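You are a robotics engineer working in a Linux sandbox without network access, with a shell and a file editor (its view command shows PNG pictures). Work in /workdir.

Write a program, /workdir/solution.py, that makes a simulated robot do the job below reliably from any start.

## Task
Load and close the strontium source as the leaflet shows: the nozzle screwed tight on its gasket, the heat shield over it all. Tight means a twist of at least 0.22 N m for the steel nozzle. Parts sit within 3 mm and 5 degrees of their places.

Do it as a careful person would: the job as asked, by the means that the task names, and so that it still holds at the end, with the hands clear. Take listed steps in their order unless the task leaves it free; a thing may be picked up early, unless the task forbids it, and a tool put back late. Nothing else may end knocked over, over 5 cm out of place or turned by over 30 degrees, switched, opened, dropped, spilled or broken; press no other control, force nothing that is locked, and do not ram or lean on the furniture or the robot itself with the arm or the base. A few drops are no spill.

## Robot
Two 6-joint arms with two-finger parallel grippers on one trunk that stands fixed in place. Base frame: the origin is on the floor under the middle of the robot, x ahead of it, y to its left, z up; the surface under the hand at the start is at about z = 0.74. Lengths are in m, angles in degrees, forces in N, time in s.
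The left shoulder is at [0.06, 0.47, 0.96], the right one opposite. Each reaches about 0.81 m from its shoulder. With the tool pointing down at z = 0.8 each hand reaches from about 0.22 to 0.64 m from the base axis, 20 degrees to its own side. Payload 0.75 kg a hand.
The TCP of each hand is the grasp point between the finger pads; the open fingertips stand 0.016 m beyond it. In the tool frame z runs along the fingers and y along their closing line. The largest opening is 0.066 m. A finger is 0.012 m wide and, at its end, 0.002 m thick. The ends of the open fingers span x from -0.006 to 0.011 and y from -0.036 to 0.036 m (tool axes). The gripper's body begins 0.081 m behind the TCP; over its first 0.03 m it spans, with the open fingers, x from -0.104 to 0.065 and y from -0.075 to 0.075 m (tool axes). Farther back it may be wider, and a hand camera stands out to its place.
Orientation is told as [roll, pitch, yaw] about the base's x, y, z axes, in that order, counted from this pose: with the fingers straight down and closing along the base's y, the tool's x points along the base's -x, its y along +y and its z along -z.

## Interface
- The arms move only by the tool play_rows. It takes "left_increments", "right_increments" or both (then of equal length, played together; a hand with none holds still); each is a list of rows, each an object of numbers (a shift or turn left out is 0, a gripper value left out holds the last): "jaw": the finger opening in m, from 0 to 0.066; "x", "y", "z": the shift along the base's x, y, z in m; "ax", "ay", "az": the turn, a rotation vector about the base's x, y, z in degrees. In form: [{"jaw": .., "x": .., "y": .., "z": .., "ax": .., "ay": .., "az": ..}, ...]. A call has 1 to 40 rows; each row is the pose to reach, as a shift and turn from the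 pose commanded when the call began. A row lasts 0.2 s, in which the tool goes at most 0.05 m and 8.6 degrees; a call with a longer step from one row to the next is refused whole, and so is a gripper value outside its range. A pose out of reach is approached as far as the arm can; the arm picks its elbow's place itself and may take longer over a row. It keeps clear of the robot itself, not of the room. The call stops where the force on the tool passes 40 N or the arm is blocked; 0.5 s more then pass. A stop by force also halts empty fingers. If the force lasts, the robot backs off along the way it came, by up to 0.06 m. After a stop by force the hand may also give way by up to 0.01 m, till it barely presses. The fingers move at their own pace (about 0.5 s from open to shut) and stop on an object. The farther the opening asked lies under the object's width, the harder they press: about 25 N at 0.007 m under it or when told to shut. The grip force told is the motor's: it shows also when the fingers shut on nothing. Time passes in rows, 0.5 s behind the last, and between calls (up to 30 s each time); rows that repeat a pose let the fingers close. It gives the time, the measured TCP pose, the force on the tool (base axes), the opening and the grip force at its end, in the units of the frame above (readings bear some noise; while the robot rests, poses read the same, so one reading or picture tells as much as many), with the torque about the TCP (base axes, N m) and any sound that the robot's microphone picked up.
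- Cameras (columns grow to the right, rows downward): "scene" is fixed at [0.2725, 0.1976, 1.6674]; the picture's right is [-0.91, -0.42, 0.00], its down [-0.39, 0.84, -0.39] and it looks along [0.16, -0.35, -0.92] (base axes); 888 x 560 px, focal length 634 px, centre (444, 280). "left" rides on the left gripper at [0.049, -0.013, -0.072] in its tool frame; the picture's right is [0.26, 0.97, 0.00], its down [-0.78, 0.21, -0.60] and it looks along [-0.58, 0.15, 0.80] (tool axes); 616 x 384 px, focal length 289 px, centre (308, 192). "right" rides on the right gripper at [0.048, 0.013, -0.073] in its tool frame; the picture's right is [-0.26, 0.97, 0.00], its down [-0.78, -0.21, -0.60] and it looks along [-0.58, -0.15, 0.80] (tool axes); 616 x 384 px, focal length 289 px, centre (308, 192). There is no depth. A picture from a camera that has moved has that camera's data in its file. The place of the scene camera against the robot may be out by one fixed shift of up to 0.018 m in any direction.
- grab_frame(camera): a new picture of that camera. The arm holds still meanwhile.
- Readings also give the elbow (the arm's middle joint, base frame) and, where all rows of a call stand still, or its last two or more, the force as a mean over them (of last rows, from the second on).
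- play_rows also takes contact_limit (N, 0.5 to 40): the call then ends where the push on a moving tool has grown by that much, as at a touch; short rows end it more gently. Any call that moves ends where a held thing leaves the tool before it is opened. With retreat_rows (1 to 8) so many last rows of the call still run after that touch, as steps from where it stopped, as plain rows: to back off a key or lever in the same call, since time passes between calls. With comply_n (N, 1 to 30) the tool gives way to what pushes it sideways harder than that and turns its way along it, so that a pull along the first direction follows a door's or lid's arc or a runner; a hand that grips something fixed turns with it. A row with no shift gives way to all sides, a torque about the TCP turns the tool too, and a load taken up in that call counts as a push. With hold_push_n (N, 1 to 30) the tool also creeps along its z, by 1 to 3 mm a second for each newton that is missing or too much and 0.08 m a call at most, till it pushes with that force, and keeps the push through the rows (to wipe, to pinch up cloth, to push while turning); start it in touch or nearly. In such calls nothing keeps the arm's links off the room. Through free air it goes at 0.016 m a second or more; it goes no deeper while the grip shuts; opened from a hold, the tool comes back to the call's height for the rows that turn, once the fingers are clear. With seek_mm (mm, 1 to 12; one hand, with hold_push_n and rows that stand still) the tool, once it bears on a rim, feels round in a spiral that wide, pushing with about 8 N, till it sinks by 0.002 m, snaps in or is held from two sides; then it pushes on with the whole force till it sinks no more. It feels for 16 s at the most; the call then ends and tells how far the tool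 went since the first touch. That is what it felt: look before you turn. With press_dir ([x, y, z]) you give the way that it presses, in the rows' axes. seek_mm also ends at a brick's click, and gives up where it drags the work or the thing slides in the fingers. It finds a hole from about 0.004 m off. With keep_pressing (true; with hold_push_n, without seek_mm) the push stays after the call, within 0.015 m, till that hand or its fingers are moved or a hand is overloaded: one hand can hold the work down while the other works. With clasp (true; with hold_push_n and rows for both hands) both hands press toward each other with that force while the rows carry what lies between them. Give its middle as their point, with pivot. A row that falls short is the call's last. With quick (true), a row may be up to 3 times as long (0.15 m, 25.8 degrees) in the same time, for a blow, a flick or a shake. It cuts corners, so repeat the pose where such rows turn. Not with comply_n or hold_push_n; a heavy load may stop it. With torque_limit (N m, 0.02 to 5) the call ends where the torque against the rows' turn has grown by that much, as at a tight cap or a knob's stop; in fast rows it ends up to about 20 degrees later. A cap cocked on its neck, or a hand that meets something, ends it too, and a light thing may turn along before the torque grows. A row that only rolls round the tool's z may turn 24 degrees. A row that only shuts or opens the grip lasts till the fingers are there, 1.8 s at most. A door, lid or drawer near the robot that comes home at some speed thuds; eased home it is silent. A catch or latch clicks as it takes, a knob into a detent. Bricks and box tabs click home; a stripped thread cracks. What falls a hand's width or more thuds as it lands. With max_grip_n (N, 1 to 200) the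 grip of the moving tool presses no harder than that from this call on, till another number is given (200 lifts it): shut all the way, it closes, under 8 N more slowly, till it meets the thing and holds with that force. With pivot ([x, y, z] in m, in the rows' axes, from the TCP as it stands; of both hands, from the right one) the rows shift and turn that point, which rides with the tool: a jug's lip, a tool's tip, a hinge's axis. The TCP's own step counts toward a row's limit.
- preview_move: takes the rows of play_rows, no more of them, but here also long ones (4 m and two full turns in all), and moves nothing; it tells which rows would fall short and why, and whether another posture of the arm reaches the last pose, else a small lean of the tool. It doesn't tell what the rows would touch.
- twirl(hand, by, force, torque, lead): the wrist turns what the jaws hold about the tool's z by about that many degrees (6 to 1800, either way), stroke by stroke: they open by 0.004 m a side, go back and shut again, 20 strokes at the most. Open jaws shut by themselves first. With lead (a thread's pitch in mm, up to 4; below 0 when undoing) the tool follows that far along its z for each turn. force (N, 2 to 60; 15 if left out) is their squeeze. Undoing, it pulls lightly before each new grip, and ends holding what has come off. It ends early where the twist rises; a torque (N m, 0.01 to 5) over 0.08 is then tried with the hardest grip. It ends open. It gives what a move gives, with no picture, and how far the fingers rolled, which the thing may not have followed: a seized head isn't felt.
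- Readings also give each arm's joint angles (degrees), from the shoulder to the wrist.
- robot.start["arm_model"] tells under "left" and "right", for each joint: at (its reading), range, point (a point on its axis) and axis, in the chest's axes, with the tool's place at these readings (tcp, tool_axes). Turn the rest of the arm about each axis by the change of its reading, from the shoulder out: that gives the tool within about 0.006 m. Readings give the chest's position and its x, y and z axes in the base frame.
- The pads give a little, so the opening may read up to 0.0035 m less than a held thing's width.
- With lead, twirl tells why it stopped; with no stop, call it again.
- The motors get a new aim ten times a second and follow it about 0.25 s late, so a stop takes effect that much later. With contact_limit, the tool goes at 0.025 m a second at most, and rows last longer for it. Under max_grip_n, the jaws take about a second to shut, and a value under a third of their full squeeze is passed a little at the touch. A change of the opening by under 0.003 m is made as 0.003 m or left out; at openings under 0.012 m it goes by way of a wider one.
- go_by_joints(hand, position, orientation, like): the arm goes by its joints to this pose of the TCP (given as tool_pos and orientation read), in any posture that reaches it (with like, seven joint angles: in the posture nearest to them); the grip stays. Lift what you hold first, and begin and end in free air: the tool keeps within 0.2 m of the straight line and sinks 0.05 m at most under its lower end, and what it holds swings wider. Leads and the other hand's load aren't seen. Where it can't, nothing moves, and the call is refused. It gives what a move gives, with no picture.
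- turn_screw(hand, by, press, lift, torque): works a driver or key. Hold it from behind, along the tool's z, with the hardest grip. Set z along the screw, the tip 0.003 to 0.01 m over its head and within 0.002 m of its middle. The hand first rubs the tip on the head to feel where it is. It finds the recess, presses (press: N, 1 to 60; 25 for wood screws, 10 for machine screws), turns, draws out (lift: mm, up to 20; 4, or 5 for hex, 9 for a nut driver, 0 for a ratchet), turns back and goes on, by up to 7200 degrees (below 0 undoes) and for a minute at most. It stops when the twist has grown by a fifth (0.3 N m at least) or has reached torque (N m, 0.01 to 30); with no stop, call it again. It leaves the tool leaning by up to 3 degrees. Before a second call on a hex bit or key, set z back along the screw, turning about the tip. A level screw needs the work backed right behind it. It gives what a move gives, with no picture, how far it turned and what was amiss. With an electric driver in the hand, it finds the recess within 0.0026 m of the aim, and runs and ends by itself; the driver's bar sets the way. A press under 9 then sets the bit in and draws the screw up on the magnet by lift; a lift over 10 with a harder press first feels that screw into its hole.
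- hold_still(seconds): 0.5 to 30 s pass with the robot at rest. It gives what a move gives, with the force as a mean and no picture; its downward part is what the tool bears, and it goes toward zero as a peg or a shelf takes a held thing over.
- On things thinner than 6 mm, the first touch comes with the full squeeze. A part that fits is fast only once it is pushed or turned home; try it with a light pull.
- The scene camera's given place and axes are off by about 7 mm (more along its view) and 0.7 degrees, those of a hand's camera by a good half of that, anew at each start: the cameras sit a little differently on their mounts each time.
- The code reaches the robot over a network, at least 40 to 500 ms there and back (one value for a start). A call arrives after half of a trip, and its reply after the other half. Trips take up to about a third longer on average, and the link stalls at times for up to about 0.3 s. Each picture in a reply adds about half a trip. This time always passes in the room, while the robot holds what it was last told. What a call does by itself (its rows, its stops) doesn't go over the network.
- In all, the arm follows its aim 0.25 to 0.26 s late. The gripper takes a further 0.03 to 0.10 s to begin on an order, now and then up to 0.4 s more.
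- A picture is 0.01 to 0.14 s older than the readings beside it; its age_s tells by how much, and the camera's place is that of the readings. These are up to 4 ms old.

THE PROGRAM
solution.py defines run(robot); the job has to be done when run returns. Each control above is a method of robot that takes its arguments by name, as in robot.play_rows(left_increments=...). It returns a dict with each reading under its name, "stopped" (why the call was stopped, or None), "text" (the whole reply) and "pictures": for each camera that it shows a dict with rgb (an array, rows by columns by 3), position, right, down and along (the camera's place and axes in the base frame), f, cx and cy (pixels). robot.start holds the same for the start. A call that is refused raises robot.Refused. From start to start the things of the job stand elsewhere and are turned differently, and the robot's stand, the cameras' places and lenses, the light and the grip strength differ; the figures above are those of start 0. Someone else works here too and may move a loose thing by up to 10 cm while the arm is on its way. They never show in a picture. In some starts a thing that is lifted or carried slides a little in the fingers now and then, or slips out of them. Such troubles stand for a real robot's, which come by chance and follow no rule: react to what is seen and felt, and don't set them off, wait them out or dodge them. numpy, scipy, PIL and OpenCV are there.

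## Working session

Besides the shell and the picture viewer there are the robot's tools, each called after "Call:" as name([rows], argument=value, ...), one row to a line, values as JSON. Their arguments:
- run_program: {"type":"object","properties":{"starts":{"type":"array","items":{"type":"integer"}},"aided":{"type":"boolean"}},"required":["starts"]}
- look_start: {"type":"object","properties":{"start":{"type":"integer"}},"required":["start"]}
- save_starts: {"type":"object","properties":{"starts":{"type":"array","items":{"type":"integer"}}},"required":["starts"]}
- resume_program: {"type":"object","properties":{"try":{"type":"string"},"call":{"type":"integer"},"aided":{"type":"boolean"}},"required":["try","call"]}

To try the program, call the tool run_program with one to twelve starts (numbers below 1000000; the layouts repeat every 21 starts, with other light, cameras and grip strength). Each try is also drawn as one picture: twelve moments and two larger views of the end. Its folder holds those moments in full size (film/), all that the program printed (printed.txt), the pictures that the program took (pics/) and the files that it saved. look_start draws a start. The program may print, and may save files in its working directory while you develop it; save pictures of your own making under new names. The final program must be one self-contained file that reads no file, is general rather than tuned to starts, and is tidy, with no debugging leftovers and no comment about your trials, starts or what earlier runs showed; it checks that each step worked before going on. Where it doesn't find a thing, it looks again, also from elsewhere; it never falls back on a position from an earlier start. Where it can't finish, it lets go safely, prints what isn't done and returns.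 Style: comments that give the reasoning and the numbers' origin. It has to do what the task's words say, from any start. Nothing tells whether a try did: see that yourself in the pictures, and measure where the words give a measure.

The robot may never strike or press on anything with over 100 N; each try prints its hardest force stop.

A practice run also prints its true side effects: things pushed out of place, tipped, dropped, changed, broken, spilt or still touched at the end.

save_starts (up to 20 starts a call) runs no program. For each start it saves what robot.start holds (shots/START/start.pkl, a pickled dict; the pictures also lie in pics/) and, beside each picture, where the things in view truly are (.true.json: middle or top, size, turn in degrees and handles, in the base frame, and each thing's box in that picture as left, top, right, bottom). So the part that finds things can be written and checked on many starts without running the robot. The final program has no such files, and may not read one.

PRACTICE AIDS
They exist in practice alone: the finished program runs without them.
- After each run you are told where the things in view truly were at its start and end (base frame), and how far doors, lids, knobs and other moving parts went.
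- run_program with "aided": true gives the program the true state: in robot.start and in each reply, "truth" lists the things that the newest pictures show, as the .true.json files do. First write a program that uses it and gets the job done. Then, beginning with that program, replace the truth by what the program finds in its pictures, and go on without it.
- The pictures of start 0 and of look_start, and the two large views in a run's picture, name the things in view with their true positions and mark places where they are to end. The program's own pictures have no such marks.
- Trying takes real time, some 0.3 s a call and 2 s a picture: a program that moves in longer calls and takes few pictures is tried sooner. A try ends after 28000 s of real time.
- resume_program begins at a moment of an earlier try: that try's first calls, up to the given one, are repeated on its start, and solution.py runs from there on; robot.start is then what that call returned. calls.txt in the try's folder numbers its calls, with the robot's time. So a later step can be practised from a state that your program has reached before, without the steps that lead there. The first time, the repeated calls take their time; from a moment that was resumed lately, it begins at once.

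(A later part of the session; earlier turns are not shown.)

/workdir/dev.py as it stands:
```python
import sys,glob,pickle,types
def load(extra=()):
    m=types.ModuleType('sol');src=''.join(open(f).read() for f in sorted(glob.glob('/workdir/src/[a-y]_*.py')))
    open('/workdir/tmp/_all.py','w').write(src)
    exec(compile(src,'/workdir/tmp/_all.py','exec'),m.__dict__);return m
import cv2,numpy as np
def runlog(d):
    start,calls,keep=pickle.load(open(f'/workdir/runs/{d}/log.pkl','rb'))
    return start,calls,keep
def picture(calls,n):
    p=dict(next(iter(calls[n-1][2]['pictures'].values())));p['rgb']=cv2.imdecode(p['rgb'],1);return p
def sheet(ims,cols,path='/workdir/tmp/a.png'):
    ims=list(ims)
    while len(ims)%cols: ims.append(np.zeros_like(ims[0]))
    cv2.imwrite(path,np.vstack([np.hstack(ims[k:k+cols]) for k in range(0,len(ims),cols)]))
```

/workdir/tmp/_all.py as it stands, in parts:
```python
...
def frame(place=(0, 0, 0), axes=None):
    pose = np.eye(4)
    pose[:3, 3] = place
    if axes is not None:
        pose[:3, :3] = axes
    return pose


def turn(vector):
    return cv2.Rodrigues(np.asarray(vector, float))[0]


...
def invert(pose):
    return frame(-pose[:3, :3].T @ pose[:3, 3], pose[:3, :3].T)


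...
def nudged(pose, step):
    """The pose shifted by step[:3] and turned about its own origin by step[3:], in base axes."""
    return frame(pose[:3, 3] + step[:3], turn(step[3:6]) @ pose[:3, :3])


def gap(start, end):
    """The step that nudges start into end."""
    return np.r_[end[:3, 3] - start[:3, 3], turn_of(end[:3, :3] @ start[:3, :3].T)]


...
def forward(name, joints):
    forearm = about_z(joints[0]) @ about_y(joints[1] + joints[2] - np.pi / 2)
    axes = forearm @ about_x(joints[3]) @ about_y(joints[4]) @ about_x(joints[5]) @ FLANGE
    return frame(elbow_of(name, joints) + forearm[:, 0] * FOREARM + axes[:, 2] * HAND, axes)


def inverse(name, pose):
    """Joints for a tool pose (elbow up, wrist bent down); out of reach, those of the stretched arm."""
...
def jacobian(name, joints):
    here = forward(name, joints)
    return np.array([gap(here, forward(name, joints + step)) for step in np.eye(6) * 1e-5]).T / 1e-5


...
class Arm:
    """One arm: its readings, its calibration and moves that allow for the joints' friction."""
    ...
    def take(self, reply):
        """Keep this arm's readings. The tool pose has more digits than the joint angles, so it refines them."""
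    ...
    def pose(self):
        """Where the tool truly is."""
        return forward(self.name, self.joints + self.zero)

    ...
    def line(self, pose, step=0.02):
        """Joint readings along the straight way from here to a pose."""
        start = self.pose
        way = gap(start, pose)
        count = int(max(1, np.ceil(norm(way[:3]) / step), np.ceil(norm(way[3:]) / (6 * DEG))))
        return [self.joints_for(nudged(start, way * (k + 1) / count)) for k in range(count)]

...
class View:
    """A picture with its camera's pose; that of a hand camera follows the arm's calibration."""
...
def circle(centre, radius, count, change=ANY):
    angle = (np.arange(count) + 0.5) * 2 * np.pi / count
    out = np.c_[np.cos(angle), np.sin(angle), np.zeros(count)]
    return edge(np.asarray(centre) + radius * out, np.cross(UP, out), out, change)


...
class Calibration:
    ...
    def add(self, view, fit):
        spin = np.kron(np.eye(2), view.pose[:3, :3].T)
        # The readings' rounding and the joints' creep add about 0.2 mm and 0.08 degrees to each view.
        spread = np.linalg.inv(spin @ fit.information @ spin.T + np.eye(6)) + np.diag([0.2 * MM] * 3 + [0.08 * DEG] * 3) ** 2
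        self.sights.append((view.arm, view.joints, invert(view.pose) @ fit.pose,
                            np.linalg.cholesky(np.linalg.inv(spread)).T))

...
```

View /workdir/start0/pics/000_scene.png

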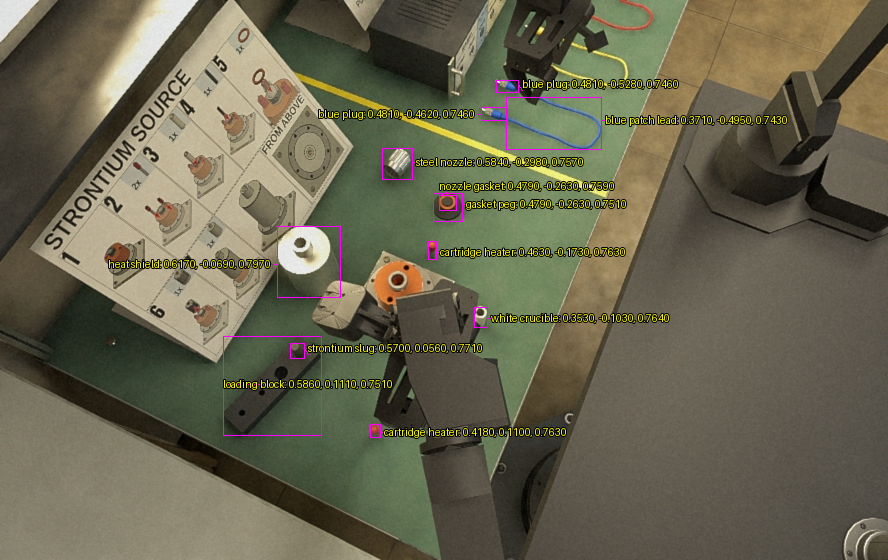

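```bash
cd /workdir && ls tmp; cat tmp/fing.py; python3 -c "
import json
print(json.dumps(json.load(open('shots/0/pics/000_scene.true.json')))[:3500])"; head -c 3000 runs/005_start2/log.txt
```

```text
_all.py
a.png
ba.pkl
ba.py
ba2.py
fing.py
kin.py
lag.py
log.pkl
log.txt
m0.png
m12.png
m18.png
m6.png
s0.png
srcpos.py
t1.py
import sys; sys.path.insert(0,'/workdir')
from lib0 import *
from scipy.ndimage import map_coordinates, gaussian_filter
from scipy.optimize import least_squares
np.set_printoptions(suppress=True,precision=3,linewidth=170)
NOM={'left':([48.5,-13,-71.8],Rot.from_rotvec([-31.18,-23.98,72.32],degrees=True)),'right':([48.4,12.9,-73.1],Rot.from_rotvec([-25.68,-33.43,100.84],degrees=True))}
def pr(h,m,X):
    c=(NOM[h][1]*Rot.from_rotvec(m[3:],degrees=True)).inv().apply(X-NOM[h][0]-m[:3]);return c[:,:2]/c[:,2:]*288.9+[308,192]
def lines(G,w=33):
    xa,ya,sxa,sya,xc,sxc,zt,yc,syc=G;o=[]
    for s in(-1,1):
        b=np.linspace(2,22,14);o.append(np.c_[xa+sxa*b,s*(w+ya+sya*b),zt-b])
        x=np.linspace(5.5,-.5,6);o.append(np.c_[x,s*(w+yc)+0*x,zt+0*x])
        b=np.linspace(2,40,20);o.append(np.c_[xc+sxc*b,s*(w+yc+syc*b),zt-b])
    return o
man={('left',(1.4,5,-.2)):[[(60,120.5),(198,108)],[(199,110),(199,136)],[(199,136),(62,384)],[(390,158),(520,226)],[(390,158),(379,181)],[(379,181),(413,384)]],
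('right',(-1.75,1.96,2.2)):[[(204,161),(80,228)],[(204,161),(216,184)],[(216,184),(174,384)],[(399,112),(616,133)],[(399,112),(399,140)],[(399,140),(540,384)]]}
def f(G):
    o=[]
    for (h,m),L in man.items():
        for X,(a,b) in zip(lines(G),L):
            a=np.array(a,float);t=np.array(b)-a;n=np.array([t[1],-t[0]])/np.linalg.norm(t)
            o.append((pr(h,np.r_[m,0,0,0],X)-a)@n)
    return np.r_[np.concatenate(o),(G[6]-16)*2,G[7]*2]
r=least_squares(lambda g:np.r_[f(np.r_[g,-2.4,-.2,16,0,0]),g[0]-7.6,(g[2]-.2)*30],[7.6,1,.2,.3]);G=np.r_[r.x,-2.4,-.2,16,0,0];print(G,np.abs(r.fun).mean())
V=[]
for i in range(40):
    s=pickle.load(open(f'shots/{i}/start.pkl','rb'))
    for h in SG:
        V.append(dict(h=h,im=gaussian_filter(np.log(s['pictures'][h]['rgb'].astype(np.float32)+40),(.6,.6,0)),lin=gaussian_filter(s['pictures'][h]['rgb'].astype(np.float32),(.6,.6,0)),m=np.zeros(6),w=s[h+'_width']*500,given=(s['pictures'][h]['position']-s[h+'_tool_pos'])@ori2R(s[h+'_orientation'])*1000))
def meas(v,w):
    P=[];N=[]
    for k,X in enumerate(lines(G,v['w'])):
        p=pr(v['h'],v['m'],X);t=p[-1]-p[0];n=np.array([t[1],-t[0]])/np.linalg.norm(t)
        c=pr(v['h'],v['m'],np.array([[2.5,(v['w'])*(1 if k>2 else -1),8.]]))[0]
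        n*=np.sign((p[0]-c)@n);P.append(p);N.append(np.tile(n,(len(p),1)))
    p=np.vstack(P);n=np.vstack(N);s=np.arange(-w-.5,w+.51,.5);Q=p[:,None]+s[None,:,None]*n[:,None]
    I=map_coordinates(v['im' if w>3 else 'lin'][...,1],[Q[...,1]-.5,Q[...,0]-.5],order=1,mode='nearest');sc=I[:,2:]-I[:,:-2];s=s[1:-1]
    k=np.argmax(sc,1);kk=np.clip(k,1,len(s)-2);i=np.arange(len(p));a,b,c=sc[i,kk-1],sc[i,kk],sc[i,kk+1];d=s[kk]+.25*(a-c)/np.minimum(a-2*b+c,-1e-6)
    v['ok']=(k==kk)&(b>(.04 if w>3 else 6))&(p[:,1]<380);v['M']=(p+d[:,None]*n);v['N']=n
def res(v,m,G): return ((pr(v['h'],m,np.vstack(lines(G,v['w'])))-v['M'])*v['N']).sum(1)[v['ok']]
PW=np.array([1/2.5]*3+[1/.3]*3)*.3
def fit(v,w):
    meas(v,w);v['m']=least_squares(lambda m:np.r_[res(v,m,G),m*PW*max(1,w/3)],v['m'],loss='cauchy',f_scale=max(.3,w/6)).x
for v in V:
    for w in(22,12,6,3):fit(v,w)
for it in range(8):
    H=np.zeros((9,9));g=np.zeros(9)
    for v in V:
        fit(v,4);fit(v,2);e=res(v,v['m'],G);v['e']=np.median(abs(e));w=1/(1+(e/.3)**2)*(v['e']<.4)
        Jx=np.array([(res(v,v['m']+np.eye(6)[j]*1e-4,G)-e)/1e-4 for j in range(6)]).T
        Jd=np.array([(res(v,v['m'],G+np.eye(9)[j]*1e-5)-e)/1e-5 for j in range(9)]).T
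        A=np.linalg.inv(Jx.T*w@Jx+np.diag(PW**2));B=Jx.T*w@Jd;c=Jx.T*w@e+PW**2*v['m']
        H+=Jd.T*w@Jd-B.T@A@B;g+=Jd.T*w@e-B.T@A@c
    H+=np.diag([1,1,100,100,1,100,1e6,1e6,1e8]);G=G-np.linalg.solve(H,g);print(G,np.median([v['e'] for v in V]))
for h in SG:
    M=np.array([v['m'] for v in V if v['h']==h and v['e']<.4]);print(h,len(M),M.mean(0),M.std(0))
    gv=np.array([v['given'] for v in V if v['h']==h and v['e']<.4]);print([np.corrcoef(M[:,k],gv[:,k])[0,1].round(2) for k in range(3)])
print(V[4]['m'],V[1]['m'])
{"time_s": 0.0, "things": [{"name": "cartridge heater", "centre": [0.418, 0.11, 0.763], "size": [0.012, 0.012, 0.047], "yaw": -124.0, "tilt": 0, "foot_top_z": [0.74, 0.787], "box": [370, 424, 380, 437]}, {"name": "cartridge heater", "centre": [0.463, -0.173, 0.763], "size": [0.012, 0.012, 0.047], "yaw": -116.0, "tilt": 0, "foot_top_z": [0.74, 0.787], "box": [428, 241, 436, 259]}, {"name": "white crucible", "centre": [0.353, -0.103, 0.764], "size": [0.018, 0.018, 0.047], "yaw": 171.0, "tilt": 0, "foot_top_z": [0.74, 0.787], "box": [474, 307, 487, 327]}, {"name": "strontium slug", "centre": [0.57, 0.056, 0.771], "size": [0.012, 0.012, 0.054], "yaw": -106.0, "tilt": 0, "foot_top_z": [0.744, 0.798], "box": [290, 343, 304, 358]}, {"name": "nozzle gasket", "centre": [0.479, -0.263, 0.759], "size": [0.027, 0.027, 0.002], "yaw": -57.0, "tilt": 0, "foot_top_z": [0.758, 0.76], "box": [439, 195, 456, 210]}, {"name": "heat shield", "centre": [0.617, -0.069, 0.797], "size": [0.076, 0.076, 0.115], "yaw": -90.0, "tilt": 0, "foot_top_z": [0.74, 0.855], "box": [277, 226, 340, 297]}, {"name": "steel nozzle", "centre": [0.584, -0.298, 0.757], "size": [0.035, 0.035, 0.044], "yaw": 81.0, "tilt": 90, "foot_top_z": [0.74, 0.775], "box": [382, 148, 412, 179]}, {"name": "loading block",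 "centre": [0.586, 0.111, 0.751], "size": [0.152, 0.042, 0.022], "yaw": -106.0, "tilt": 0, "foot_top_z": [0.74, 0.762], "box": [223, 336, 321, 435]}, {"name": "gasket peg", "centre": [0.479, -0.263, 0.751], "size": [0.048, 0.048, 0.022], "yaw": -57.0, "tilt": 0, "foot_top_z": [0.74, 0.762], "box": [433, 193, 462, 221]}, {"name": "blue plug", "centre": [0.481, -0.462, 0.746], "size": [0.013, 0.013, 0.048], "yaw": -90.0, "tilt": 90, "foot_top_z": [0.74, 0.753], "box": [481, 107, 507, 120]}, {"name": "blue patch lead", "centre": [0.371, -0.495, 0.743], "corners": [[0.309, -0.466, 0.742], [0.306, -0.519, 0.742], [0.459, -0.528, 0.746], [0.459, -0.462, 0.746]], "top_z": 0.747, "box": [506, 97, 601, 149]}, {"name": "blue plug", "centre": [0.481, -0.528, 0.746], "size": [0.013, 0.013, 0.048], "yaw": -90.0, "tilt": 90, "foot_top_z": [0.74, 0.753], "box": [496, 80, 518, 92]}]}
[3] scene source [0.464 0.16  0.81 ] 0.956401557280531
[5] left 0 share 0.89 [10.7  0.1  1.1] [-0.84 -0.29  4.37]
[7] left 0 share 0.87 [ 3.6 -3.3  1.1] [-0.79  0.15 -0.52]
[9] left 0 share 0.82 [ 0.6 -3.   0.7] [-0.5  -0.23  0.11]
[11] left 0 share 0.9 [-0.8  4.3 -0.5] [0.42 0.04 0.17]
[13] left 0 share 0.81 [-0.5  0.8  0.1] [0.13 0.04 0.09]
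[15] left 0 share 0.82 [ 0.3 -0.2 -0.2] [0.18 0.09 0.14]
[15] cal [0.4748 0.164  0.8095] -0.08073229875728569 [ 0.      0.843  -0.5094  0.0838  0.6248  4.2758] [ 2.006   5.7468 -3.1529  0.082  -0.1645 -0.0411]
[18] heater 10
[18]    settle 0 [0.94 2.13 0.74] [0.16 0.35 0.12] dq [ 0.24  0.23 -0.65 -0.07  0.8   0.14] lead [-0.28  1.19 -1.82  0.23  1.23 -0.17] [ 3.6 -1.5  3.5]
[19]    settle 1 [ 0.47 -0.87  0.9 ] [ 0.14 -0.24  0.1 ] dq [-0.14  0.04 -0.25  0.3   0.06 -0.32] lead [-0.02  1.24 -3.07 -0.01  1.99  0.01] [-15.7   8.8   0.2]
[20]    settle 2 [-0.06  0.73 -0.39] [-0.44 -0.03  0.14] dq [ 0.18 -0.32  0.73 -0.41 -0.65  0.14] lead [-0.24  0.91 -2.34  0.19  1.34 -0.35] [-4.7  2.4  2.3]
[21]    settle 3 [-1.04  0.55  0.83] [0.45 0.04 0.01] dq [-0.13 -0.15  0.1   0.42  0.31 -0.24] lead [ 0.03 -1.74 -1.24  0.01  0.95 -0.1 ] [ 16.9 -10.7  -1.7]
[24] heater 79
[24]    settle 0 [ -17.07   -3.18 -104.8 ] [-0.87  4.71 -5.2 ] dq [ 1.18 13.3  -0.47  9.8   8.66 -9.18] lead [  1.97  12.51   1.49  19.35   7.55 -18.91] [ 2.1 -0.1  3. ]
[28] heater 10
[28]    settle 0 [ 23.53 -23.24 -17.04] [ -6.49  -0.37 -15.18] dq [  1.29   4.48  -4.07 -12.26  -3.28  23.72] lead [  4.82   9.92   8.62 -23.67 -17.57  16.62] [10.6 -1.4 -2. ]
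[29]    settle 1 [-10.66 -15.99 -17.3 ] [-2.43  7.49 -4.6 ] dq [-0.38  3.44 -3.42 -6.57  6.95  8.65] lead [  4.45  13.37   4.19 -30.24 -10.62  25.27] [-8.   1.1  2.2]
[30]    settle 2 [-3.86  9.02 -4.33] [3.26 3.11 0.63] dq [-0.27  1.22 -1.76  4.84  3.81 -3.98] lead [  3.78  14.58   2.43 -25.4   -6.11  21.3 ] [-9.8  0.4  0.8]
[31]    settle 3 [3.84 6.97 1.11] [ 2.19 -0.94  2.01] dq [-0.22 -0.02 -0.17  3.71 -0.67 -4.48] lead [  3.56  14.56   2.27 -21.09  -6.78  16.32] [-10.5   1.5   1.2]
[34] heater 79
[34]    settle 0 [-26.91  17.96 -84.38] [  6.23 -18.45   0.24] dq [ 1.05 25.91  6.52 -4.55 50.03 11.83] lead [  6.68  41.89  21.   -31.01  73.71  42.47] [ 7.1  0.1 -4.7]
[40] crucible 13
[40]    settle 0 [ -11.74   -1.36 -143.67] [99.27 47.02 26.52] dq [-14.98  -6.78 -16.22 125.33 -13.47 -97.04] lead [ -19.91   22.01  -32.71 -132.58   56.99 -146.31] [-17.3   2.2   5.2]
[41]    settle 1 [ -11.5    -2.47 -141.19] [99.36 47.58 26.22] dq [-14.99  -6.89 -16.73 125.83 -13.72 -97.82] lead [-34.91  -2.46 -19.     5.51  51.81 133.22] [ 7.5 -1.8  0.3]
[43]    settle 2 [  -0.9     2.29 -139.02] [102.97  53.96  24.65] dq [ -13.     -7.    -20.9   132.85  -17.34 -104.93] lead [-47.91 -10.95 -36.88 138.26  32.95  28.12] [ 6.7 -0.7  1.6]
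[45]    settle 3 [  99.    -50.29 -259.61] [ 86.86 115.76  65.32] dq [ -15.52    6.41  -27.66  129.01  -45.79 -155.95] lead [ -63.43  -23.74  -25.76  -98.82    1.13 -142.88] [16.7 -2.5 
```

```bash
cd /workdir && cat > tmp/lead.py <<'E'
import sys; sys.path.insert(0,'/workdir')
from dev import *
m=load();np.set_printoptions(suppress=True,precision=2,linewidth=200)
class R: pass
rows=[]
for d in sys.argv[1:]:
    start,calls,keep=runlog(d);r=R();r.start=start
    A={n:m.Arm(r,n) for n in m.SIDE};bad=set()
    for i,(n,k,o) in enumerate(calls):
        if n!='play_rows':continue
        for h,a in A.items():
            if h+'_increments' not in k:continue
            q0=a.joints.copy();a.take(o)
            P=[m.nudged(a.aim,np.array([x.get(c,0) for c in('x','y','z','ax','ay','az')])*([1]*3+[m.DEG]*3)) for x in k[h+'_increments']]
            a.aim=P[-1]
            if o['stopped'] or np.abs(a.lead).max()>6*m.DEG: bad.add(h)
            if h in bad: continue
            tau=m.jacobian(h,a.joints).T@np.r_[a.force,a.torque]
            rows.append(np.r_[a.joints/m.DEG,(a.joints-q0)/m.DEG,a.lead/m.DEG,tau,len(P),int(d.split('start')[1])])
rows=np.array(rows);print(len(rows))
import matplotlib
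E
cat > tmp/plot.py <<'E'
import cv2,numpy as np
def plot(x,y,c=None,size=(380,280),title='',im=None):
    im=np.full((size[1],size[0],3),255,np.uint8);x=np.asarray(x,float);y=np.asarray(y,float)
    x0,x1,y0,y1=x.min(),x.max()+1e-9,y.min(),y.max()+1e-9
    f=lambda a,b:(int(20+(a-x0)/(x1-x0)*(size[0]-40)),int(size[1]-20-(b-y0)/(y1-y0)*(size[1]-40)))
    cv2.line(im,f(0,y0),f(0,y1),(200,200,200));cv2.line(im,f(x0,0),f(x1,0),(200,200,200))
    C=[(0,0,0),(0,0,255),(255,0,0),(0,160,0),(200,0,200),(0,160,200),(160,160,0)]
    for i,(a,b) in enumerate(zip(x,y)): cv2.circle(im,f(a,b),2,C[0 if c is None else int(c[i])%7],-1)
    cv2.putText(im,'%s x %.2f..%.2f y %.2f..%.2f'%(title,x0,x1,y0,y1),(5,12),0,.42,(0,0,0));cv2.rectangle(im,(0,0),(size[0]-1,size[1]-1),(0,0,0));return im
E
sed -i 's/^import matplotlib//' tmp/lead.py; cat >> tmp/lead.py <<'E'
from plot import plot
sheet([plot(rows[:,12+j],rows[:,18+j],np.where(rows[:,2]<50,3,np.where(rows[:,6+j]>0,1,2)),title='j%d'%j) for j in range(6)],3)
E
python3 tmp/lead.py 005_start2 005_start11 005_start14 005_start18
```

```text
130
```

View /workdir/tmp/a.png

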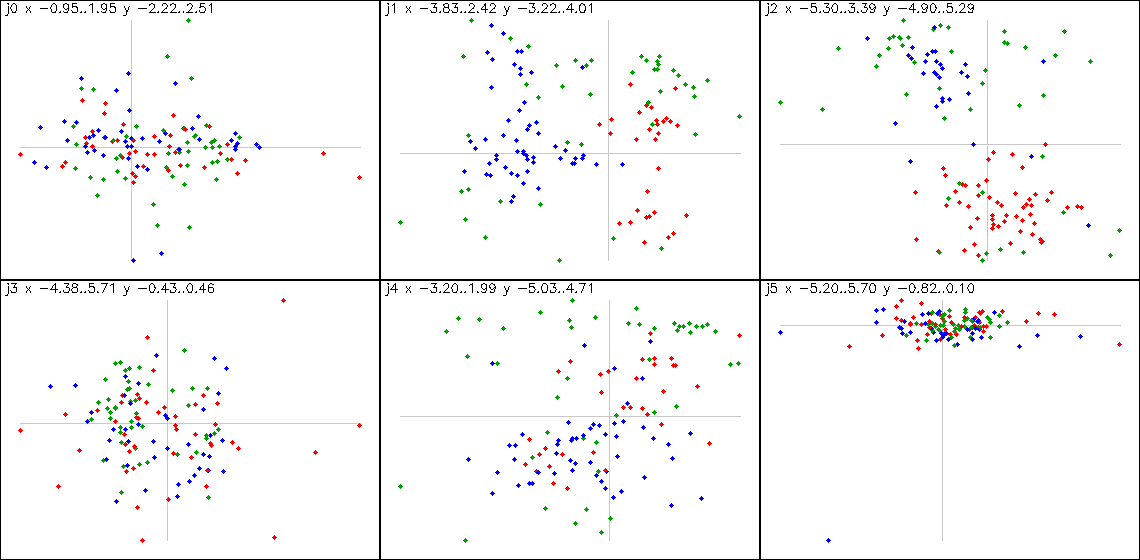

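```bash
cd /workdir && cat > tmp/lead2.py <<'E'
import sys; sys.path.insert(0,'/workdir')
from dev import *
m=load();np.set_printoptions(suppress=True,precision=2,linewidth=200,floatmode='fixed',sign=' ')
class R: pass
d=sys.argv[1];lo,hi=int(sys.argv[2]),int(sys.argv[3])
start,calls,keep=runlog(d);r=R();r.start=start
A={n:m.Arm(r,n) for n in m.SIDE}
for i,(n,k,o) in enumerate(calls):
    if n!='play_rows':continue
    for h,a in A.items():
        if h+'_increments' not in k:continue
        q0=a.joints.copy();a.take(o)
        P=[m.nudged(a.aim,np.array([x.get(c,0) for c in('x','y','z','ax','ay','az')])*([1]*3+[m.DEG]*3)) for x in k[h+'_increments']]
        a.aim=P[-1]
        if lo<=i<hi: print(i,h[0],len(P),'%.1f'%o['time'],'q',(a.joints/m.DEG).round().astype(int),'dq',(a.joints-q0)/m.DEG,'lead',a.lead/m.DEG,o['stopped'] or '')
E
python3 tmp/lead2.py 005_start18 0 36; python3 - <<'E'
import sys; sys.path.insert(0,'/workdir')
from dev import *
s,c,k=runlog('005_start18');print(c[20][2]['text'][:900])
E
```

```text
0 l 6 1.8 q [-14 -33 124  -1  87 -14] dq [ 14.39 -37.04  33.31  -0.63   0.68  14.47] lead [-0.56  0.26  1.01  0.29 -1.07 -0.67] 
1 r 12 4.8 q [ 14 -32 123   1  88  14] dq [-39.62 -55.59  59.40   0.89  -6.68 -39.68] lead [ 0.85 -0.60  2.05 -0.88 -1.54  0.97] 
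3 l 12 9.3 q [-37  34  65   0  73  -1] dq [-22.65  66.74 -58.34   0.76 -13.88  12.59] lead [-0.39  0.71 -1.91  0.82  0.63 -0.05] 
5 l 8 12.3 q [-45  32  70   9  63 -47] dq [ -8.86  -1.33   4.73   8.88 -10.51 -45.62] lead [ 0.05 -1.78 -0.32 -0.08  0.18  0.13] 
7 l 16 17.0 q [-37  30  74  -5  61  35] dq [  8.59  -2.63   3.56 -13.68  -1.39  81.55] lead [-0.16 -2.06  0.12  1.07 -0.21 -0.66] 
9 l 6 19.7 q [-28  18 102 -36  33  51] dq [  8.76 -11.31  28.85 -31.81 -28.72  16.57] lead [-0.07 -1.84  0.36  0.94 -0.81 -1.31] 
11 l 19 25.2 q [-46  29  87  26  44 -50] dq [ -18.28   10.39  -15.33   62.33   11.61 -100.97] lead [-0.13  0.93 -1.57  0.01  1.01  0.08] 
13 l 10 28.8 q [-36  45  50  -6  79   5] dq [ 10.90  16.50 -37.31 -32.28  35.12  54.49] lead [-0.05  0.94 -2.15  0.16  0.99  0.07] 
15 l 2 30.7 q [-35  45  45  -7  85   4] dq [ 0.10 -0.58 -5.07 -0.33  5.45 -0.29] lead [-0.15 -1.47 -2.07  0.49  1.03 -0.21] 
16 l 5 32.4 q [-48  30  74  -6  66   5] dq [-12.25 -15.26  28.86   1.09 -19.24   0.61] lead [-0.22 -1.29 -0.59  0.72 -0.06 -0.21] 
17 l 5 34.2 q [-47  37  81  -6  51   5] dq [  0.39   7.56   7.44  -0.57 -14.81  -0.59] lead [ 0.02  0.71 -0.56  0.64  0.52 -0.63] 
18 l 1 35.0 q [-48  37  81  -6  52   5] dq [-0.22 -0.07 -0.05  0.70  1.58  0.41] lead [-0.32 -2.23 -0.48  1.07  0.22 -0.46] 
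19 l 1 35.9 q [-48  36  81  -6  51   4] dq [-0.00 -0.51 -0.04 -0.31 -1.20 -0.75] lead [ 0.14 -2.15 -0.36  0.62 -0.29 -0.53] 
20 l 1 36.7 q [-47  37  81  -6  51   5] dq [ 0.28  0.03  0.47  0.22 -0.28  1.17] lead [-0.08  0.40 -0.70  1.14  0.89 -0.77] 
22 l 36 44.7 q [ -48   21  127  172   49 -173] dq [  -0.72  -15.37   45.40  177.91   -2.32 -178.37] lead [ 0.02 -1.72  0.04  3.16 -0.41 -3.64] 
23 l 6 46.1 q [ -48   33  126  172   59 -173] dq [ 0.05 12.31 -1.18 -0.02 10.14  0.01] lead [ 0.87  8.97 -2.97  4.59  5.75 -6.02] 
25 l 3 47.5 q [ -48   20  125  172   45 -173] dq [ -0.05 -13.02  -0.15  -0.02 -13.81  -0.01] lead [ 0.92  6.44 -0.40  4.28  7.25 -4.96] 
26 l 35 55.1 q [-43  20  88  -1  73   1] dq [   4.55    0.01  -37.69 -172.88   28.22  174.22] lead [ 0.88  4.24  3.44 -0.78 -7.05 -1.55] 
27 l 6 56.9 q [-43  26 103  -5  42   4] dq [ -0.02   5.73  15.06  -4.50 -30.87   2.60] lead [ 0.46  7.24  0.64 -1.35 -6.75 -0.74] 
28 l 1 57.7 q [-43  27  99  -5  43   4] dq [-0.03  0.82 -3.89 -0.24  0.82  0.40] lead [ 0.47  6.94 -0.26 -1.68 -5.88 -0.32] 
29 l 1 58.5 q [-43  27  99  -6  44   5] dq [-0.00 -0.15 -0.27 -0.48  0.92  0.59] lead [ 0.49  4.27  1.10 -1.52 -6.62 -0.49] 
30 l 1 59.3 q [-43  27  99  -6  43   4] dq [ 0.03 -0.21  0.09  0.31 -1.44 -0.45] lead [ 0.47  4.32  1.37 -1.08 -6.63 -0.71] 
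32 l 36 66.9 q [ -44   11  139 -174   38  174] dq [  -0.29  -15.31   40.09 -168.88   -4.13  169.18] lead [  0.74   8.30   3.19 -12.96  10.58  10.88] 
33 l 5 67.8 q [ -43   12  140 -175   42  175] dq [ 0.94  1.00  1.18 -0.84  3.11  1.78] lead [  0.19  38.07  -1.67 -22.80  43.76  20.19] 
35 l 2 68.9 q [ -43   11  136 -171   37  167] dq [ 0.11 -1.16 -4.34  4.32 -4.63 -7.78] lead [  0.08  30.76   2.03 -25.52  41.21  25.43] 
time: 36.7
left_tool_pos: [0.4095, 0.0699, 0.83]
left_orientation: [-4.0, -11.5, -49.1]
left_wrist_force: [2.6, -3.8, 2.5]
left_wrist_torque: [-0.14, -0.1, 0.1]
left_width: 0.0659
left_finger_force: 0.0
left_joint angles: [47.2, 36.5, 0.0, 81.3, 5.6, 50.9, -5.3]
left_elbow: [0.2141, 0.304, 1.166]
right_tool_pos: [0.2497, -0.4214, 1.0429]
right_orientation: [1.4, -1.9, 0.0]
right_wrist_force: [1.3, 0.1, 0.5]
right_wrist_torque: [-0.03, 0.03, -0.03]
right_width: 0.0659
right_finger_force: 0.1
right_joint angles: [13.3, -32.7, 0.0, 123.1, 1.0, 87.5, 13.2]
right_elbow: [-0.049, -0.496, 1.245]
left joints allow a turn about the tool's z of: [170.0, -180.0]
chest position: [0.0001, 0.0002, 0.96]
chest axes: [[1.0, 0.0, 0.0], [0.0, 1.0, 0.0], [0.0, 0.0, 1.0]]
```

```bash
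cd /workdir && cat > tmp/lead3.py <<'E'
import sys; sys.path.insert(0,'/workdir')
from dev import *
from scipy.optimize import least_squares
m=load();np.set_printoptions(suppress=True,precision=2,linewidth=200,floatmode='fixed',sign=' ')
class R: pass
D=m.DEG;data=[];keys=[]
for d in sys.argv[1:]:
    start,calls,keep=runlog(d);r=R();r.start=start
    A={n:m.Arm(r,n) for n in m.SIDE};bad=set()
    for h in A: print(d,h,start[h+'_orientation'],start[h+'_tool_pos'])
    for i,(n,k,o) in enumerate(calls):
        if n!='play_rows':continue
        for h,a in A.items():
            if h+'_increments' not in k:continue
            q0=a.joints.copy();a.take(o)
            P=[m.nudged(a.aim,np.array([x.get(c,0) for c in('x','y','z','ax','ay','az')])*([1]*3+[m.DEG]*3)) for x in k[h+'_increments']]
            prev=P[-2] if len(P)>1 else a.aim
            a.aim=P[-1]
            if o['stopped'] or np.abs(a.lead).max()>4*m.DEG or len(P)>30: bad.add(h)
            if h in bad or len(P)<2: continue
            if (d,h) not in keys: keys.append((d,h))
            v=m.inverse(h,a.aim)-m.inverse(h,prev)
            data.append((keys.index((d,h)),h,a.aim,a.joints.copy(),a.joints-q0,v))
def feats(q):
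    # gravity levers of forearm/hand
    return np.array([1,np.sin(q[1]+m.CRANK),np.cos(q[1]+q[2]-np.pi/2)])
def res(x,show=False):
    off=x[:6*len(keys)].reshape(-1,6);band=x[-18:-12];sag=x[-12:-6];vel=x[-6:];out=[]
    for k,h,aim,q,dq,v in data:
        P=m.frame(aim[:3,3]+off[k,:3]*1e-3,aim[:3,:3]@m.turn(off[k,3:]*D))
        lead=(m.inverse(h,P)-q)/D
        e=(lead-np.sign(dq)*band-sag-vel*v/D)*(np.abs(dq)>3*D)*(np.sign(v)==np.sign(dq))
        if show: print(k,(q/D).round(),np.sign(dq)*(np.abs(dq)>3*D),lead,e)
        out.append(e)
    return np.r_[np.concatenate(out),(off*[.02,.02,.02,.1,.1,.1]).ravel()]
s=least_squares(res,np.zeros(6*len(keys)+18),loss='soft_l1',f_scale=.1)
print(s.x[:-18].reshape(-1,6));print('band',s.x[-18:-12],'sag',s.x[-12:-6],'vel',s.x[-6:])
e=s.fun[:6*len(data)].reshape(-1,6);print([np.sqrt(np.mean(c[c!=0]**2)).round(2) for c in e.T],len(data))
E
python3 tmp/lead3.py 005_start2 005_start11 005_start14 005_start18
```

```text
005_start2 left [0.2, 0.7, -0.1] [0.4462, 0.4023, 1.011]
005_start2 right [-0.7, 0.5, 0.1] [0.3507, -0.0446, 0.9873]
005_start11 left [0.6, 0.3, -0.1] [0.3304, 0.1269, 0.9884]
005_start11 right [-0.5, 0.2, 0.0] [0.3044, -0.1815, 1.0848]
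005_start14 left [0.6, 0.5, -0.1] [0.3477, 0.0657, 0.9876]
005_start14 right [-0.5, 0.6, 0.1] [0.363, -0.208, 1.0497]
005_start18 left [0.4, 0.6, -0.1] [0.3919, 0.2909, 1.033]
005_start18 right [-0.7, 0.5, 0.1] [0.3412, -0.0927, 1.0298]
[[-0.69  0.27  5.89  0.38 -1.07  0.08]
 [ 0.51 -0.36 10.33 -1.15 -0.75 -0.07]
 [-0.88  0.24  7.25  1.02 -0.51 -0.01]
 [-0.83 -1.10  2.92 -1.00 -0.52 -0.08]
 [-0.34 -0.28  7.70  1.35 -0.62  0.09]
 [-3.11  1.48  4.08 -0.88 -0.43  0.33]
 [-0.84  1.38  4.94  0.49 -0.78 -0.04]
 [ 0.56  0.41  8.99 -1.06 -0.62 -0.30]]
band [ 0.10  1.40  0.38  0.06  0.19  0.19] sag [ 0.07 -1.49  0.01 -0.02 -0.24  0.08] vel [ 0.05 -0.21  0.06  0.10  0.04  0.03]
[np.float64(0.15), np.float64(0.56), np.float64(0.58), np.float64(0.17), np.float64(0.37), np.float64(0.24)] 88
```

```bash
cd /workdir && ls runs/003_start2; sed -n 1,200p runs/003_start2/solution.py | tail -40; cat tmp/lag.py | head -30; head -c 1500 runs/003_start2/printed.txt
```

```text
calls.txt
film
film.png
log.pkl
pics
printed.txt
solution.py
import sys; sys.path.insert(0,'/workdir')
from lib0 import *
def run(robot):
    log=[]
    L=Arm(robot,'left',log);R=Arm(robot,'right',log)
    print([k for k in robot.start], [m for m in dir(robot) if not m.startswith('_')])
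    o=R.go([0.3,-0.35,1.05],ori2R([0,0,0]))
    print(o['text'])
    S=np.array([0.476,0.16,0.82])
    o=L.go(S+[0,0,0.16],ori2R([0,0,0]));o=L.pic('a');print(o['text'],list(o))
    L.go(S+[0,0,0.08]);L.pic('b')
    L.go(S+[0,0,0.05]);L.pic('c')
    L.go(S+[0.02,0,0.05],jaw=0.0,hold=4);L.pic('d')
    L.go(S+[0.0,0,0.10],ori2R([0,0,-60]),jaw=0.066);L.pic('e')
    L.pic('s','scene')
    pickle.dump(log,open('log.pkl','wb'))
import sys; sys.path.insert(0,'/workdir')
from lib0 import *
np.set_printoptions(suppress=True,precision=2,linewidth=150)
W=1500;img=np.full((6*170,W,3),255,np.uint8)
for c,run in enumerate(['004_start2','004_start0']):
    log=pickle.load(open(f'runs/{run}/log.pkl','rb'))
    Q=[];C=[];prev=None
    for l in log:
        h=l['h'];r=l['last'];q=np.degrees(canon(h,r[h+'_joint angles']));qc=np.degrees(ik(h,*l['cmd']))
        if l['tag']=='src':
            if prev is not None and len(Q)<14: print(' '.join('%s%5.2f'%('+' if d>0 else '-',e)+'  ' for d,e in zip(qc-prev,qc-q)),q.round(0),r[h+'_wrist_force'])
            prev=qc;Q.append(q)
        elif l['tag']=='step': C.append((qc,q))
    C=np.array(C)
    for j in range(6):
        m=C[:,0,j].mean()
        for k,col in ((0,(0,0,255)),(1,(255,0,0))):
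            pts=np.c_[c*750+20+np.arange(len(C))*17,j*170+85-(C[:,k,j]-m)*25].astype(np.int32)
            cv2.polylines(img,[pts],False,col,1)
            for p in pts: cv2.circle(img,tuple(map(int,p)),2,col,-1)
        cv2.line(img,(0,j*170),(W,j*170),(0,0,0))
    print()
cv2.imwrite('tmp/a.png',img)
['stopped', 'text', 'time', 'left_tool_pos', 'left_orientation', 'left_wrist_force', 'left_wrist_torque', 'left_width', 'left_finger_force', 'left_joint angles', 'left_elbow', 'right_tool_pos', 'right_orientation', 'right_wrist_force', 'right_wrist_torque', 'right_width', 'right_finger_force', 'right_joint angles', 'right_elbow', 'chest position', 'chest axes', 'truth', 'pictures', 'arm_model'] ['Refused', 'start']
right cmd [ 0.3  -0.35  1.05] [0. 0. 0.] read [0.3029, -0.3464, 1.0539] [0.3, 0.3, 0.0] F [7.9, 4.8, 2.9] w 0.0659 stop None [] t 2.3 5.72
time: 2.3
left_tool_pos: [0.4462, 0.4022, 1.0111]
left_orientation: [0.2, 0.7, -0.1]
left_wrist_force: [-2.0, 0.5, -1.2]
left_wrist_torque: [0.03, -0.17, -0.02]
left_width: 0.0659
left_finger_force: 0.0
left_joint angles: [10.0, 7.3, 0.0, 90.2, 0.0, 83.3, 9.8]
left_elbow: [0.1562, 0.4529, 1.2501]
right_tool_pos: [0.3029, -0.3464, 1.0539]
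right_orientation: [0.3, 0.3, 0.0]
right_wrist_force: [7.9, 4.8, 2.9]
right_wrist_torque: [0.06, -0.18, -0.03]
right_width: 0.0659
right_finger_force: 0.1
right_joint angles: [26.7, -16.3, 0.0, 108.4, 0.4, 88.0, 26.6]
right_elbow: [0.0361, -0.4821, 1.265]
right joints allow a turn about the tool's z of: [140.0, -200.0]
chest position: [0.0001, -0.0, 0.9601]
chest axes: [[1.0, 0.0, 0.0], [0.0, 1.0, 0.0], [0.0, 0.0, 1.0]]
left cmd [0.476 0.16  0.98 ] [0. 0. 0.] read [0.4744, 0.161, 0.9802] [0.3, -0.1, -0.2] F [-12.7, 8.8, -4.6] w 0.0659 stop None [] t 4.6 5.19
taken ['stopped', 'text', 'taken', 't
```

```bash
cd /workdir && python3 tmp/lag.py | head -30; grep -n "step" -B8 -A6 runs/004_start2/solution.py | tail -40
```

```text
+ 0.40   --1.83   + 0.62   --0.65   --0.67   + 0.65   [-48.  18.  94.  18.  58. -52.] [7.1, -9.7, -0.6]
+-0.14   + 0.88   +-0.17   - 0.41   --0.39   +-0.41   [-22.  15. 118. -65.  27.  88.] [1.7, -0.7, 2.6]
--0.35   --0.04   --1.22   + 0.99   + 0.35   --1.10   [-35.  15. 107.   0.  38.  11.] [-4.8, 3.4, -2.9]
- 0.24   + 0.54   --0.63   +-0.82   +-0.24   - 0.43   [-46.  20.  97.  18.  47. -65.] [-6.1, 7.4, -0.1]
+-0.37   + 0.37   --0.80   - 0.97   + 0.01   +-0.88   [-24.  21.  90. -23.  63.  58.] [-10.0, 4.0, -1.5]
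--0.32   --1.00   + 0.06   + 0.62   --0.23   --0.87   [-30.  13. 109.  -9.  39.   4.] [9.0, -4.7, -1.4]
+-0.53   + 0.22   --0.45   - 1.06   +-0.88   +-0.85   [-24.  18. 106. -38.  48.  81.] [-9.2, 3.0, 0.2]
--0.16   + 0.77   --1.21   + 0.33   + 0.66   --0.51   [-40.  19.  86.   0.  65.  -4.] [-8.9, 6.8, -2.4]
- 0.05   + 0.67   +-0.39   +-0.60   - 0.15   - 0.33   [-45.  20.  96.  13.  46. -50.] [2.0, -1.0, 3.8]
+-0.25   + 0.33   --0.39   - 0.93   +-0.37   +-0.34   [-37.  31.  75.  -2.  76.  50.] [-10.7, 7.2, -0.9]
--0.35   --1.34   +-0.10   + 0.50   --0.14   --0.65   [-42.  18.  98.   2.  46. -18.] [9.4, -6.7, -0.8]
- 0.17   + 0.16   --0.36   +-0.47   +-0.11   - 0.03   [-43.  25.  78.   9.  71. -48.] [-8.5, 8.8, -1.4]
--0.00   --1.55   + 0.16   +-0.40   --0.30   + 0.49   [-44.  14. 101.  11.  49. -45.] [8.9, -8.6, -0.4]

+ 0.48   --2.42   + 0.79   --1.02   --1.52   + 0.86   [ 32.  29.  77.  17.  64. -49.] [12.6, 6.5, -0.2]
+ 0.27   - 0.68   +-0.56   - 0.12   - 0.80   + 0.16   [ 53.  24. 103. -52.  28.  72.] [0.7, -0.1, 2.9]
--0.04   + 0.81   --1.63   +-0.47   + 1.10   - 0.31   [43. 26. 88.  2. 45. 10.] [-8.6, -6.2, 0.1]
- 0.17   + 0.23   --0.50   +-0.86   +-0.45   - 0.65   [ 33.  30.  81.  16.  53. -63.] [-10.1, -5.8, 0.3]
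+ 0.04   + 0.84   --1.61   - 0.21   + 1.01   +-0.09   [ 53.  32.  72. -21.  68.  53.] [-6.3, -10.0, -0.9]
- 0.08   --1.61   +-0.54   +-0.89   - 0.25   - 0.86   [48. 27. 88. -6. 47. -0.] [8.9, 10.6, -1.7]
+-0.04   + 0.70   +-1.34   - 0.42   + 0.76   +-0.24   [ 54.  27.  93. -35.  50.  76.] [-3.7, -6.9, 0.3]
- 0.06   + 0.52   --1.06   +-0.60   + 0.35   - 0.17   [39. 29. 71.  1. 70. -4.] [-9.4, -7.9, -2.5]
- 0.15   + 0.30   + 0.14   +-0.83   --0.98   - 0.45   [ 34.  30.  81.  13.  52. -49.] [1.0, 0.9, 4.4]
+-0.08   + 0.84   --1.73   - 0.61   + 0.99   + 0.21   [43. 44. 52. -2. 85. 50.] [-7.3, -6.0, -0.3]
- 0.12   --1.76   +-0.26   +-1.05   --0.14   - 0.58   [ 36.  26.  87.   3.  49. -20.] [10.1, 7.8, -1.2]
- 0.39   + 0.14   --0.62   +-0.94   +-0.17   - 0.45   [ 36.  38.  56.   9.  80. -46.] [-12.1, -9.5, -2.6]
- 0.25   --2.23   + 0.43   +-0.97   --1.16   + 0.96   [ 35.  24.  87.  10.  53. -44.] [10.0, 7.5, -0.4]

17-    while n<22:
18-        lean=rng.choice([0,10,20,30,40]);yaw=az+rng.uniform(-50,50);R=pose(yaw,lean)@Rx(np.radians(rng.uniform(-8,8)))
19-        d=cR@np.array([rng.uniform(-.25,.25),rng.uniform(-.42,-.25),1]);d/=np.linalg.norm(d)
20-        P=S-R@(d*rng.uniform(.15,.24)+cp)
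21-        q=ik(h,P,R)
22-        if P[2]<0.865 or q is None or q[2]<np.radians(25) or q[4]<0.3: continue
23-        if P[2]+min((R@[x,y,-.081])[2] for x in (-.104,.065) for y in (-.075,.075))<0.885: continue
24-        a.go(P,R,hold=1);a.pic('src');n+=1
25:    # small steps in z, x, y
26-    P=S+[0,0,0.08];R=pose(az,25);a.go(P,R)
27-    for ax in range(3):
28-        for k in [2,4,6,8,10,12,10,8,6,4,2,0,-2,-4]:
29:            a.go(P+np.eye(3)[ax]*k/1000);log.append(dict(tag='step',h=h,last=a.last,cmd=(a.p,a.R)))
30-    a.pic('s','scene')
31-    pickle.dump(log,open('log.pkl','wb'))
```

View /workdir/tmp/a.png

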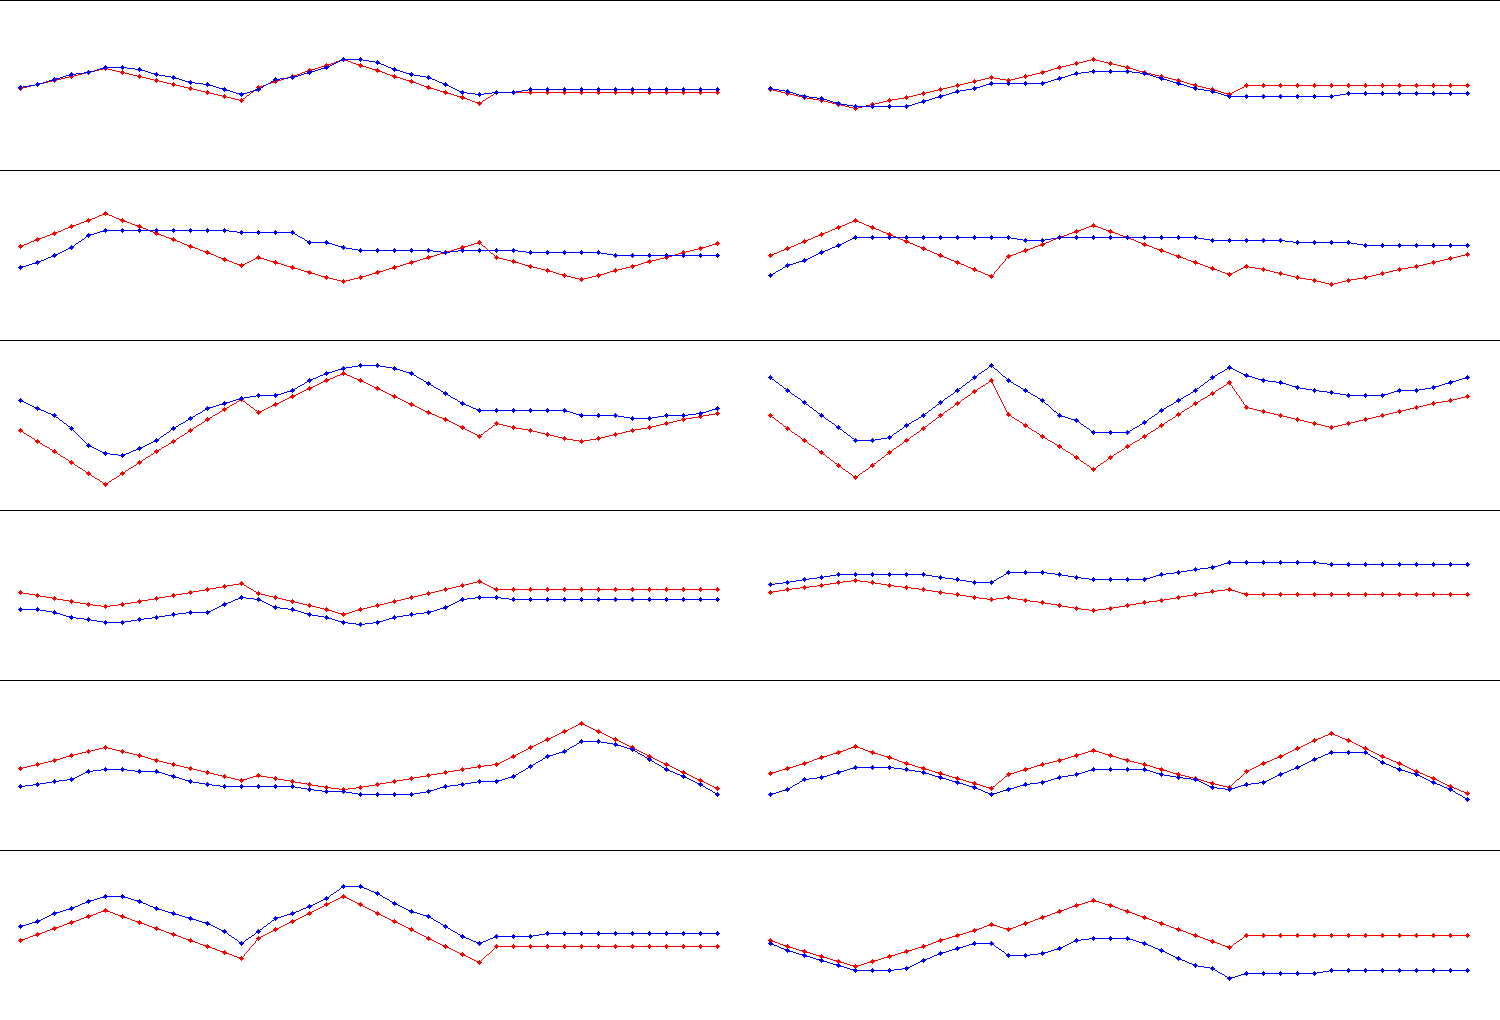

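```bash
cd /workdir && cat > tmp/settle.py <<'E'
import sys; sys.path.insert(0,'/workdir')
from dev import *
m=load();np.set_printoptions(suppress=True,precision=2,linewidth=200,floatmode='fixed',sign=' ')
class R: pass
for d in sys.argv[1:]:
    start,calls,keep=runlog(d);r=R();r.start=start
    A={n:m.Arm(r,n) for n in m.SIDE};cnt=0
    for i,(n,k,o) in enumerate(calls):
        if n=='play_rows':
            for h,a in A.items():
                if h+'_increments' in k: q0=a.joints.copy();a.take(o);dq=(a.joints-q0)/len(k[h+'_increments'])
        elif k['camera'] in A and cnt<7:
            a=A[k['camera']];p=picture(calls,i+1);v=m.View(p);cnt+=1
            q=m.inverse(a.name,v.pose@m.invert(a.given_mount))
            print(i,(q-a.joints)/m.DEG,'rate',dq/m.DEG,m.gap(m.forward(a.name,a.joints),m.forward(a.name,q))[:3]*1e3)
print({k:v for k,v in p.items() if k!='rgb'},o['text'],o.get('taken'))
E
python3 tmp/settle.py 005_start18 005_start14
```

```text
4 [-0.08  0.30 -0.49  0.08  0.18 -0.03] rate [-1.89  5.56 -4.86  0.06 -1.16  1.05] [ 0.76 -1.22 -0.12]
6 [-0.01 -0.06  0.17  0.04 -0.12 -0.04] rate [-1.11 -0.17  0.59  1.11 -1.31 -5.70] [-0.20  0.24 -0.33]
8 [-0.06  0.07 -0.16  0.07  0.12 -0.01] rate [ 0.54 -0.16  0.22 -0.86 -0.09  5.10] [-0.00 -0.51  0.17]
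10 [-0.06 -0.15  0.14  0.18 -0.11 -0.38] rate [ 1.46 -1.88  4.81 -5.30 -4.79  2.76] [-0.48  0.21  0.39]
12 [-0.07  0.06 -0.09  0.11  0.15 -0.16] rate [-0.96  0.55 -0.81  3.28  0.61 -5.31] [-0.15 -0.17 -0.13]
14 [-0.01  0.16 -0.27 -0.04  0.18 -0.04] rate [ 1.09  1.65 -3.73 -3.23  3.51  5.45] [ 0.07 -0.37 -0.11]
21 [-0.07  0.02 -0.10  0.15  0.13 -0.08] rate [ 0.28  0.03  0.47  0.22 -0.28  1.17] [-0.14 -0.20  0.22]
4 [-0.12  0.02  0.02  0.06 -0.21  0.10] rate [-2.70  5.15 -5.21  0.05 -1.13  0.81] [-0.49 -1.14 -0.05]
6 [-0.09 -0.09  0.12  0.20 -0.11 -0.24] rate [-0.77  0.46 -0.35  1.61 -0.45 -5.37] [-0.32 -0.27  0.51]
8 [-0.08 -0.24  0.39 -0.02 -0.13 -0.00] rate [ 0.71  0.28 -0.60 -1.47  0.62  5.00] [-1.11 -0.14  0.36]
10 [-0.06 -0.17  0.21  0.08 -0.05 -0.10] rate [ 0.71 -2.51  6.15 -2.95 -5.35  0.45] [-0.76  0.25  0.40]
12 [-0.08 -0.04  0.07  0.14  0.07 -0.16] rate [-1.16  1.13 -2.11  3.49  1.25 -5.37] [-0.54  0.09  0.05]
14 [-0.01 -0.04 -0.04 -0.14  0.09  0.03] rate [ 1.31  0.38 -2.03 -3.75  2.42  5.75] [-0.57 -0.23  0.68]
21 [-0.04  0.01  0.02  0.02  0.01  0.03] rate [-0.37  0.62 -0.15  0.41  0.52  0.51] [-0.29 -0.10 -0.14]
{'position': array([ 0.36,  0.17,  0.89]), 'right': array([ 0.44,  0.89, -0.07]), 'down': array([ 0.65, -0.27,  0.71]), 'along': array([ 0.62, -0.36, -0.70]), 'f': 288.9, 'cx': 308.0, 'cy': 192.0, 'age_s': 0.029} time: 267.0
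left_tool_pos: [0.3485, 0.0251, 1.0444]
left_orientation: [-1.5, 1.7, -29.6]
left_wrist_force: [6.4, -10.7, 2.1]
left_wrist_torque: [0.15, 0.05, 0.02]
left_width: 0.0658
left_finger_force: 0.1
left_joint angles: [56.3, 46.6, 0.0, 19.7, 2.3, 114.6, 27.6]
left_elbow: [0.2039, 0.2549, 1.1231]
right_tool_pos: [0.032, -0.38, 1.4969]
right_orientation: [-149.5, 17.6, -27.4]
right_wrist_force: [-1.2, 5.4, 7.0]
right_wrist_torque: [-0.25, -0.13, -0.03]
right_width: 0.0661
right_finger_force: 0.0
right_joint angles: [97.7, -27.1, 0.0, 101.9, 175.2, 109.2, -130.2]
right_elbow: [0.071, -0.5529, 1.2541]
left joints allow a turn about the tool's z of: [200.0, -140.0]
chest position: [0.0001, 0.0001, 0.9599]
chest axes: [[1.0, 0.0, 0.0], [0.0, 1.0, 0.0], [0.0, 0.0, 1.0]]
stops so far: 3, the hardest at 40 N None
```

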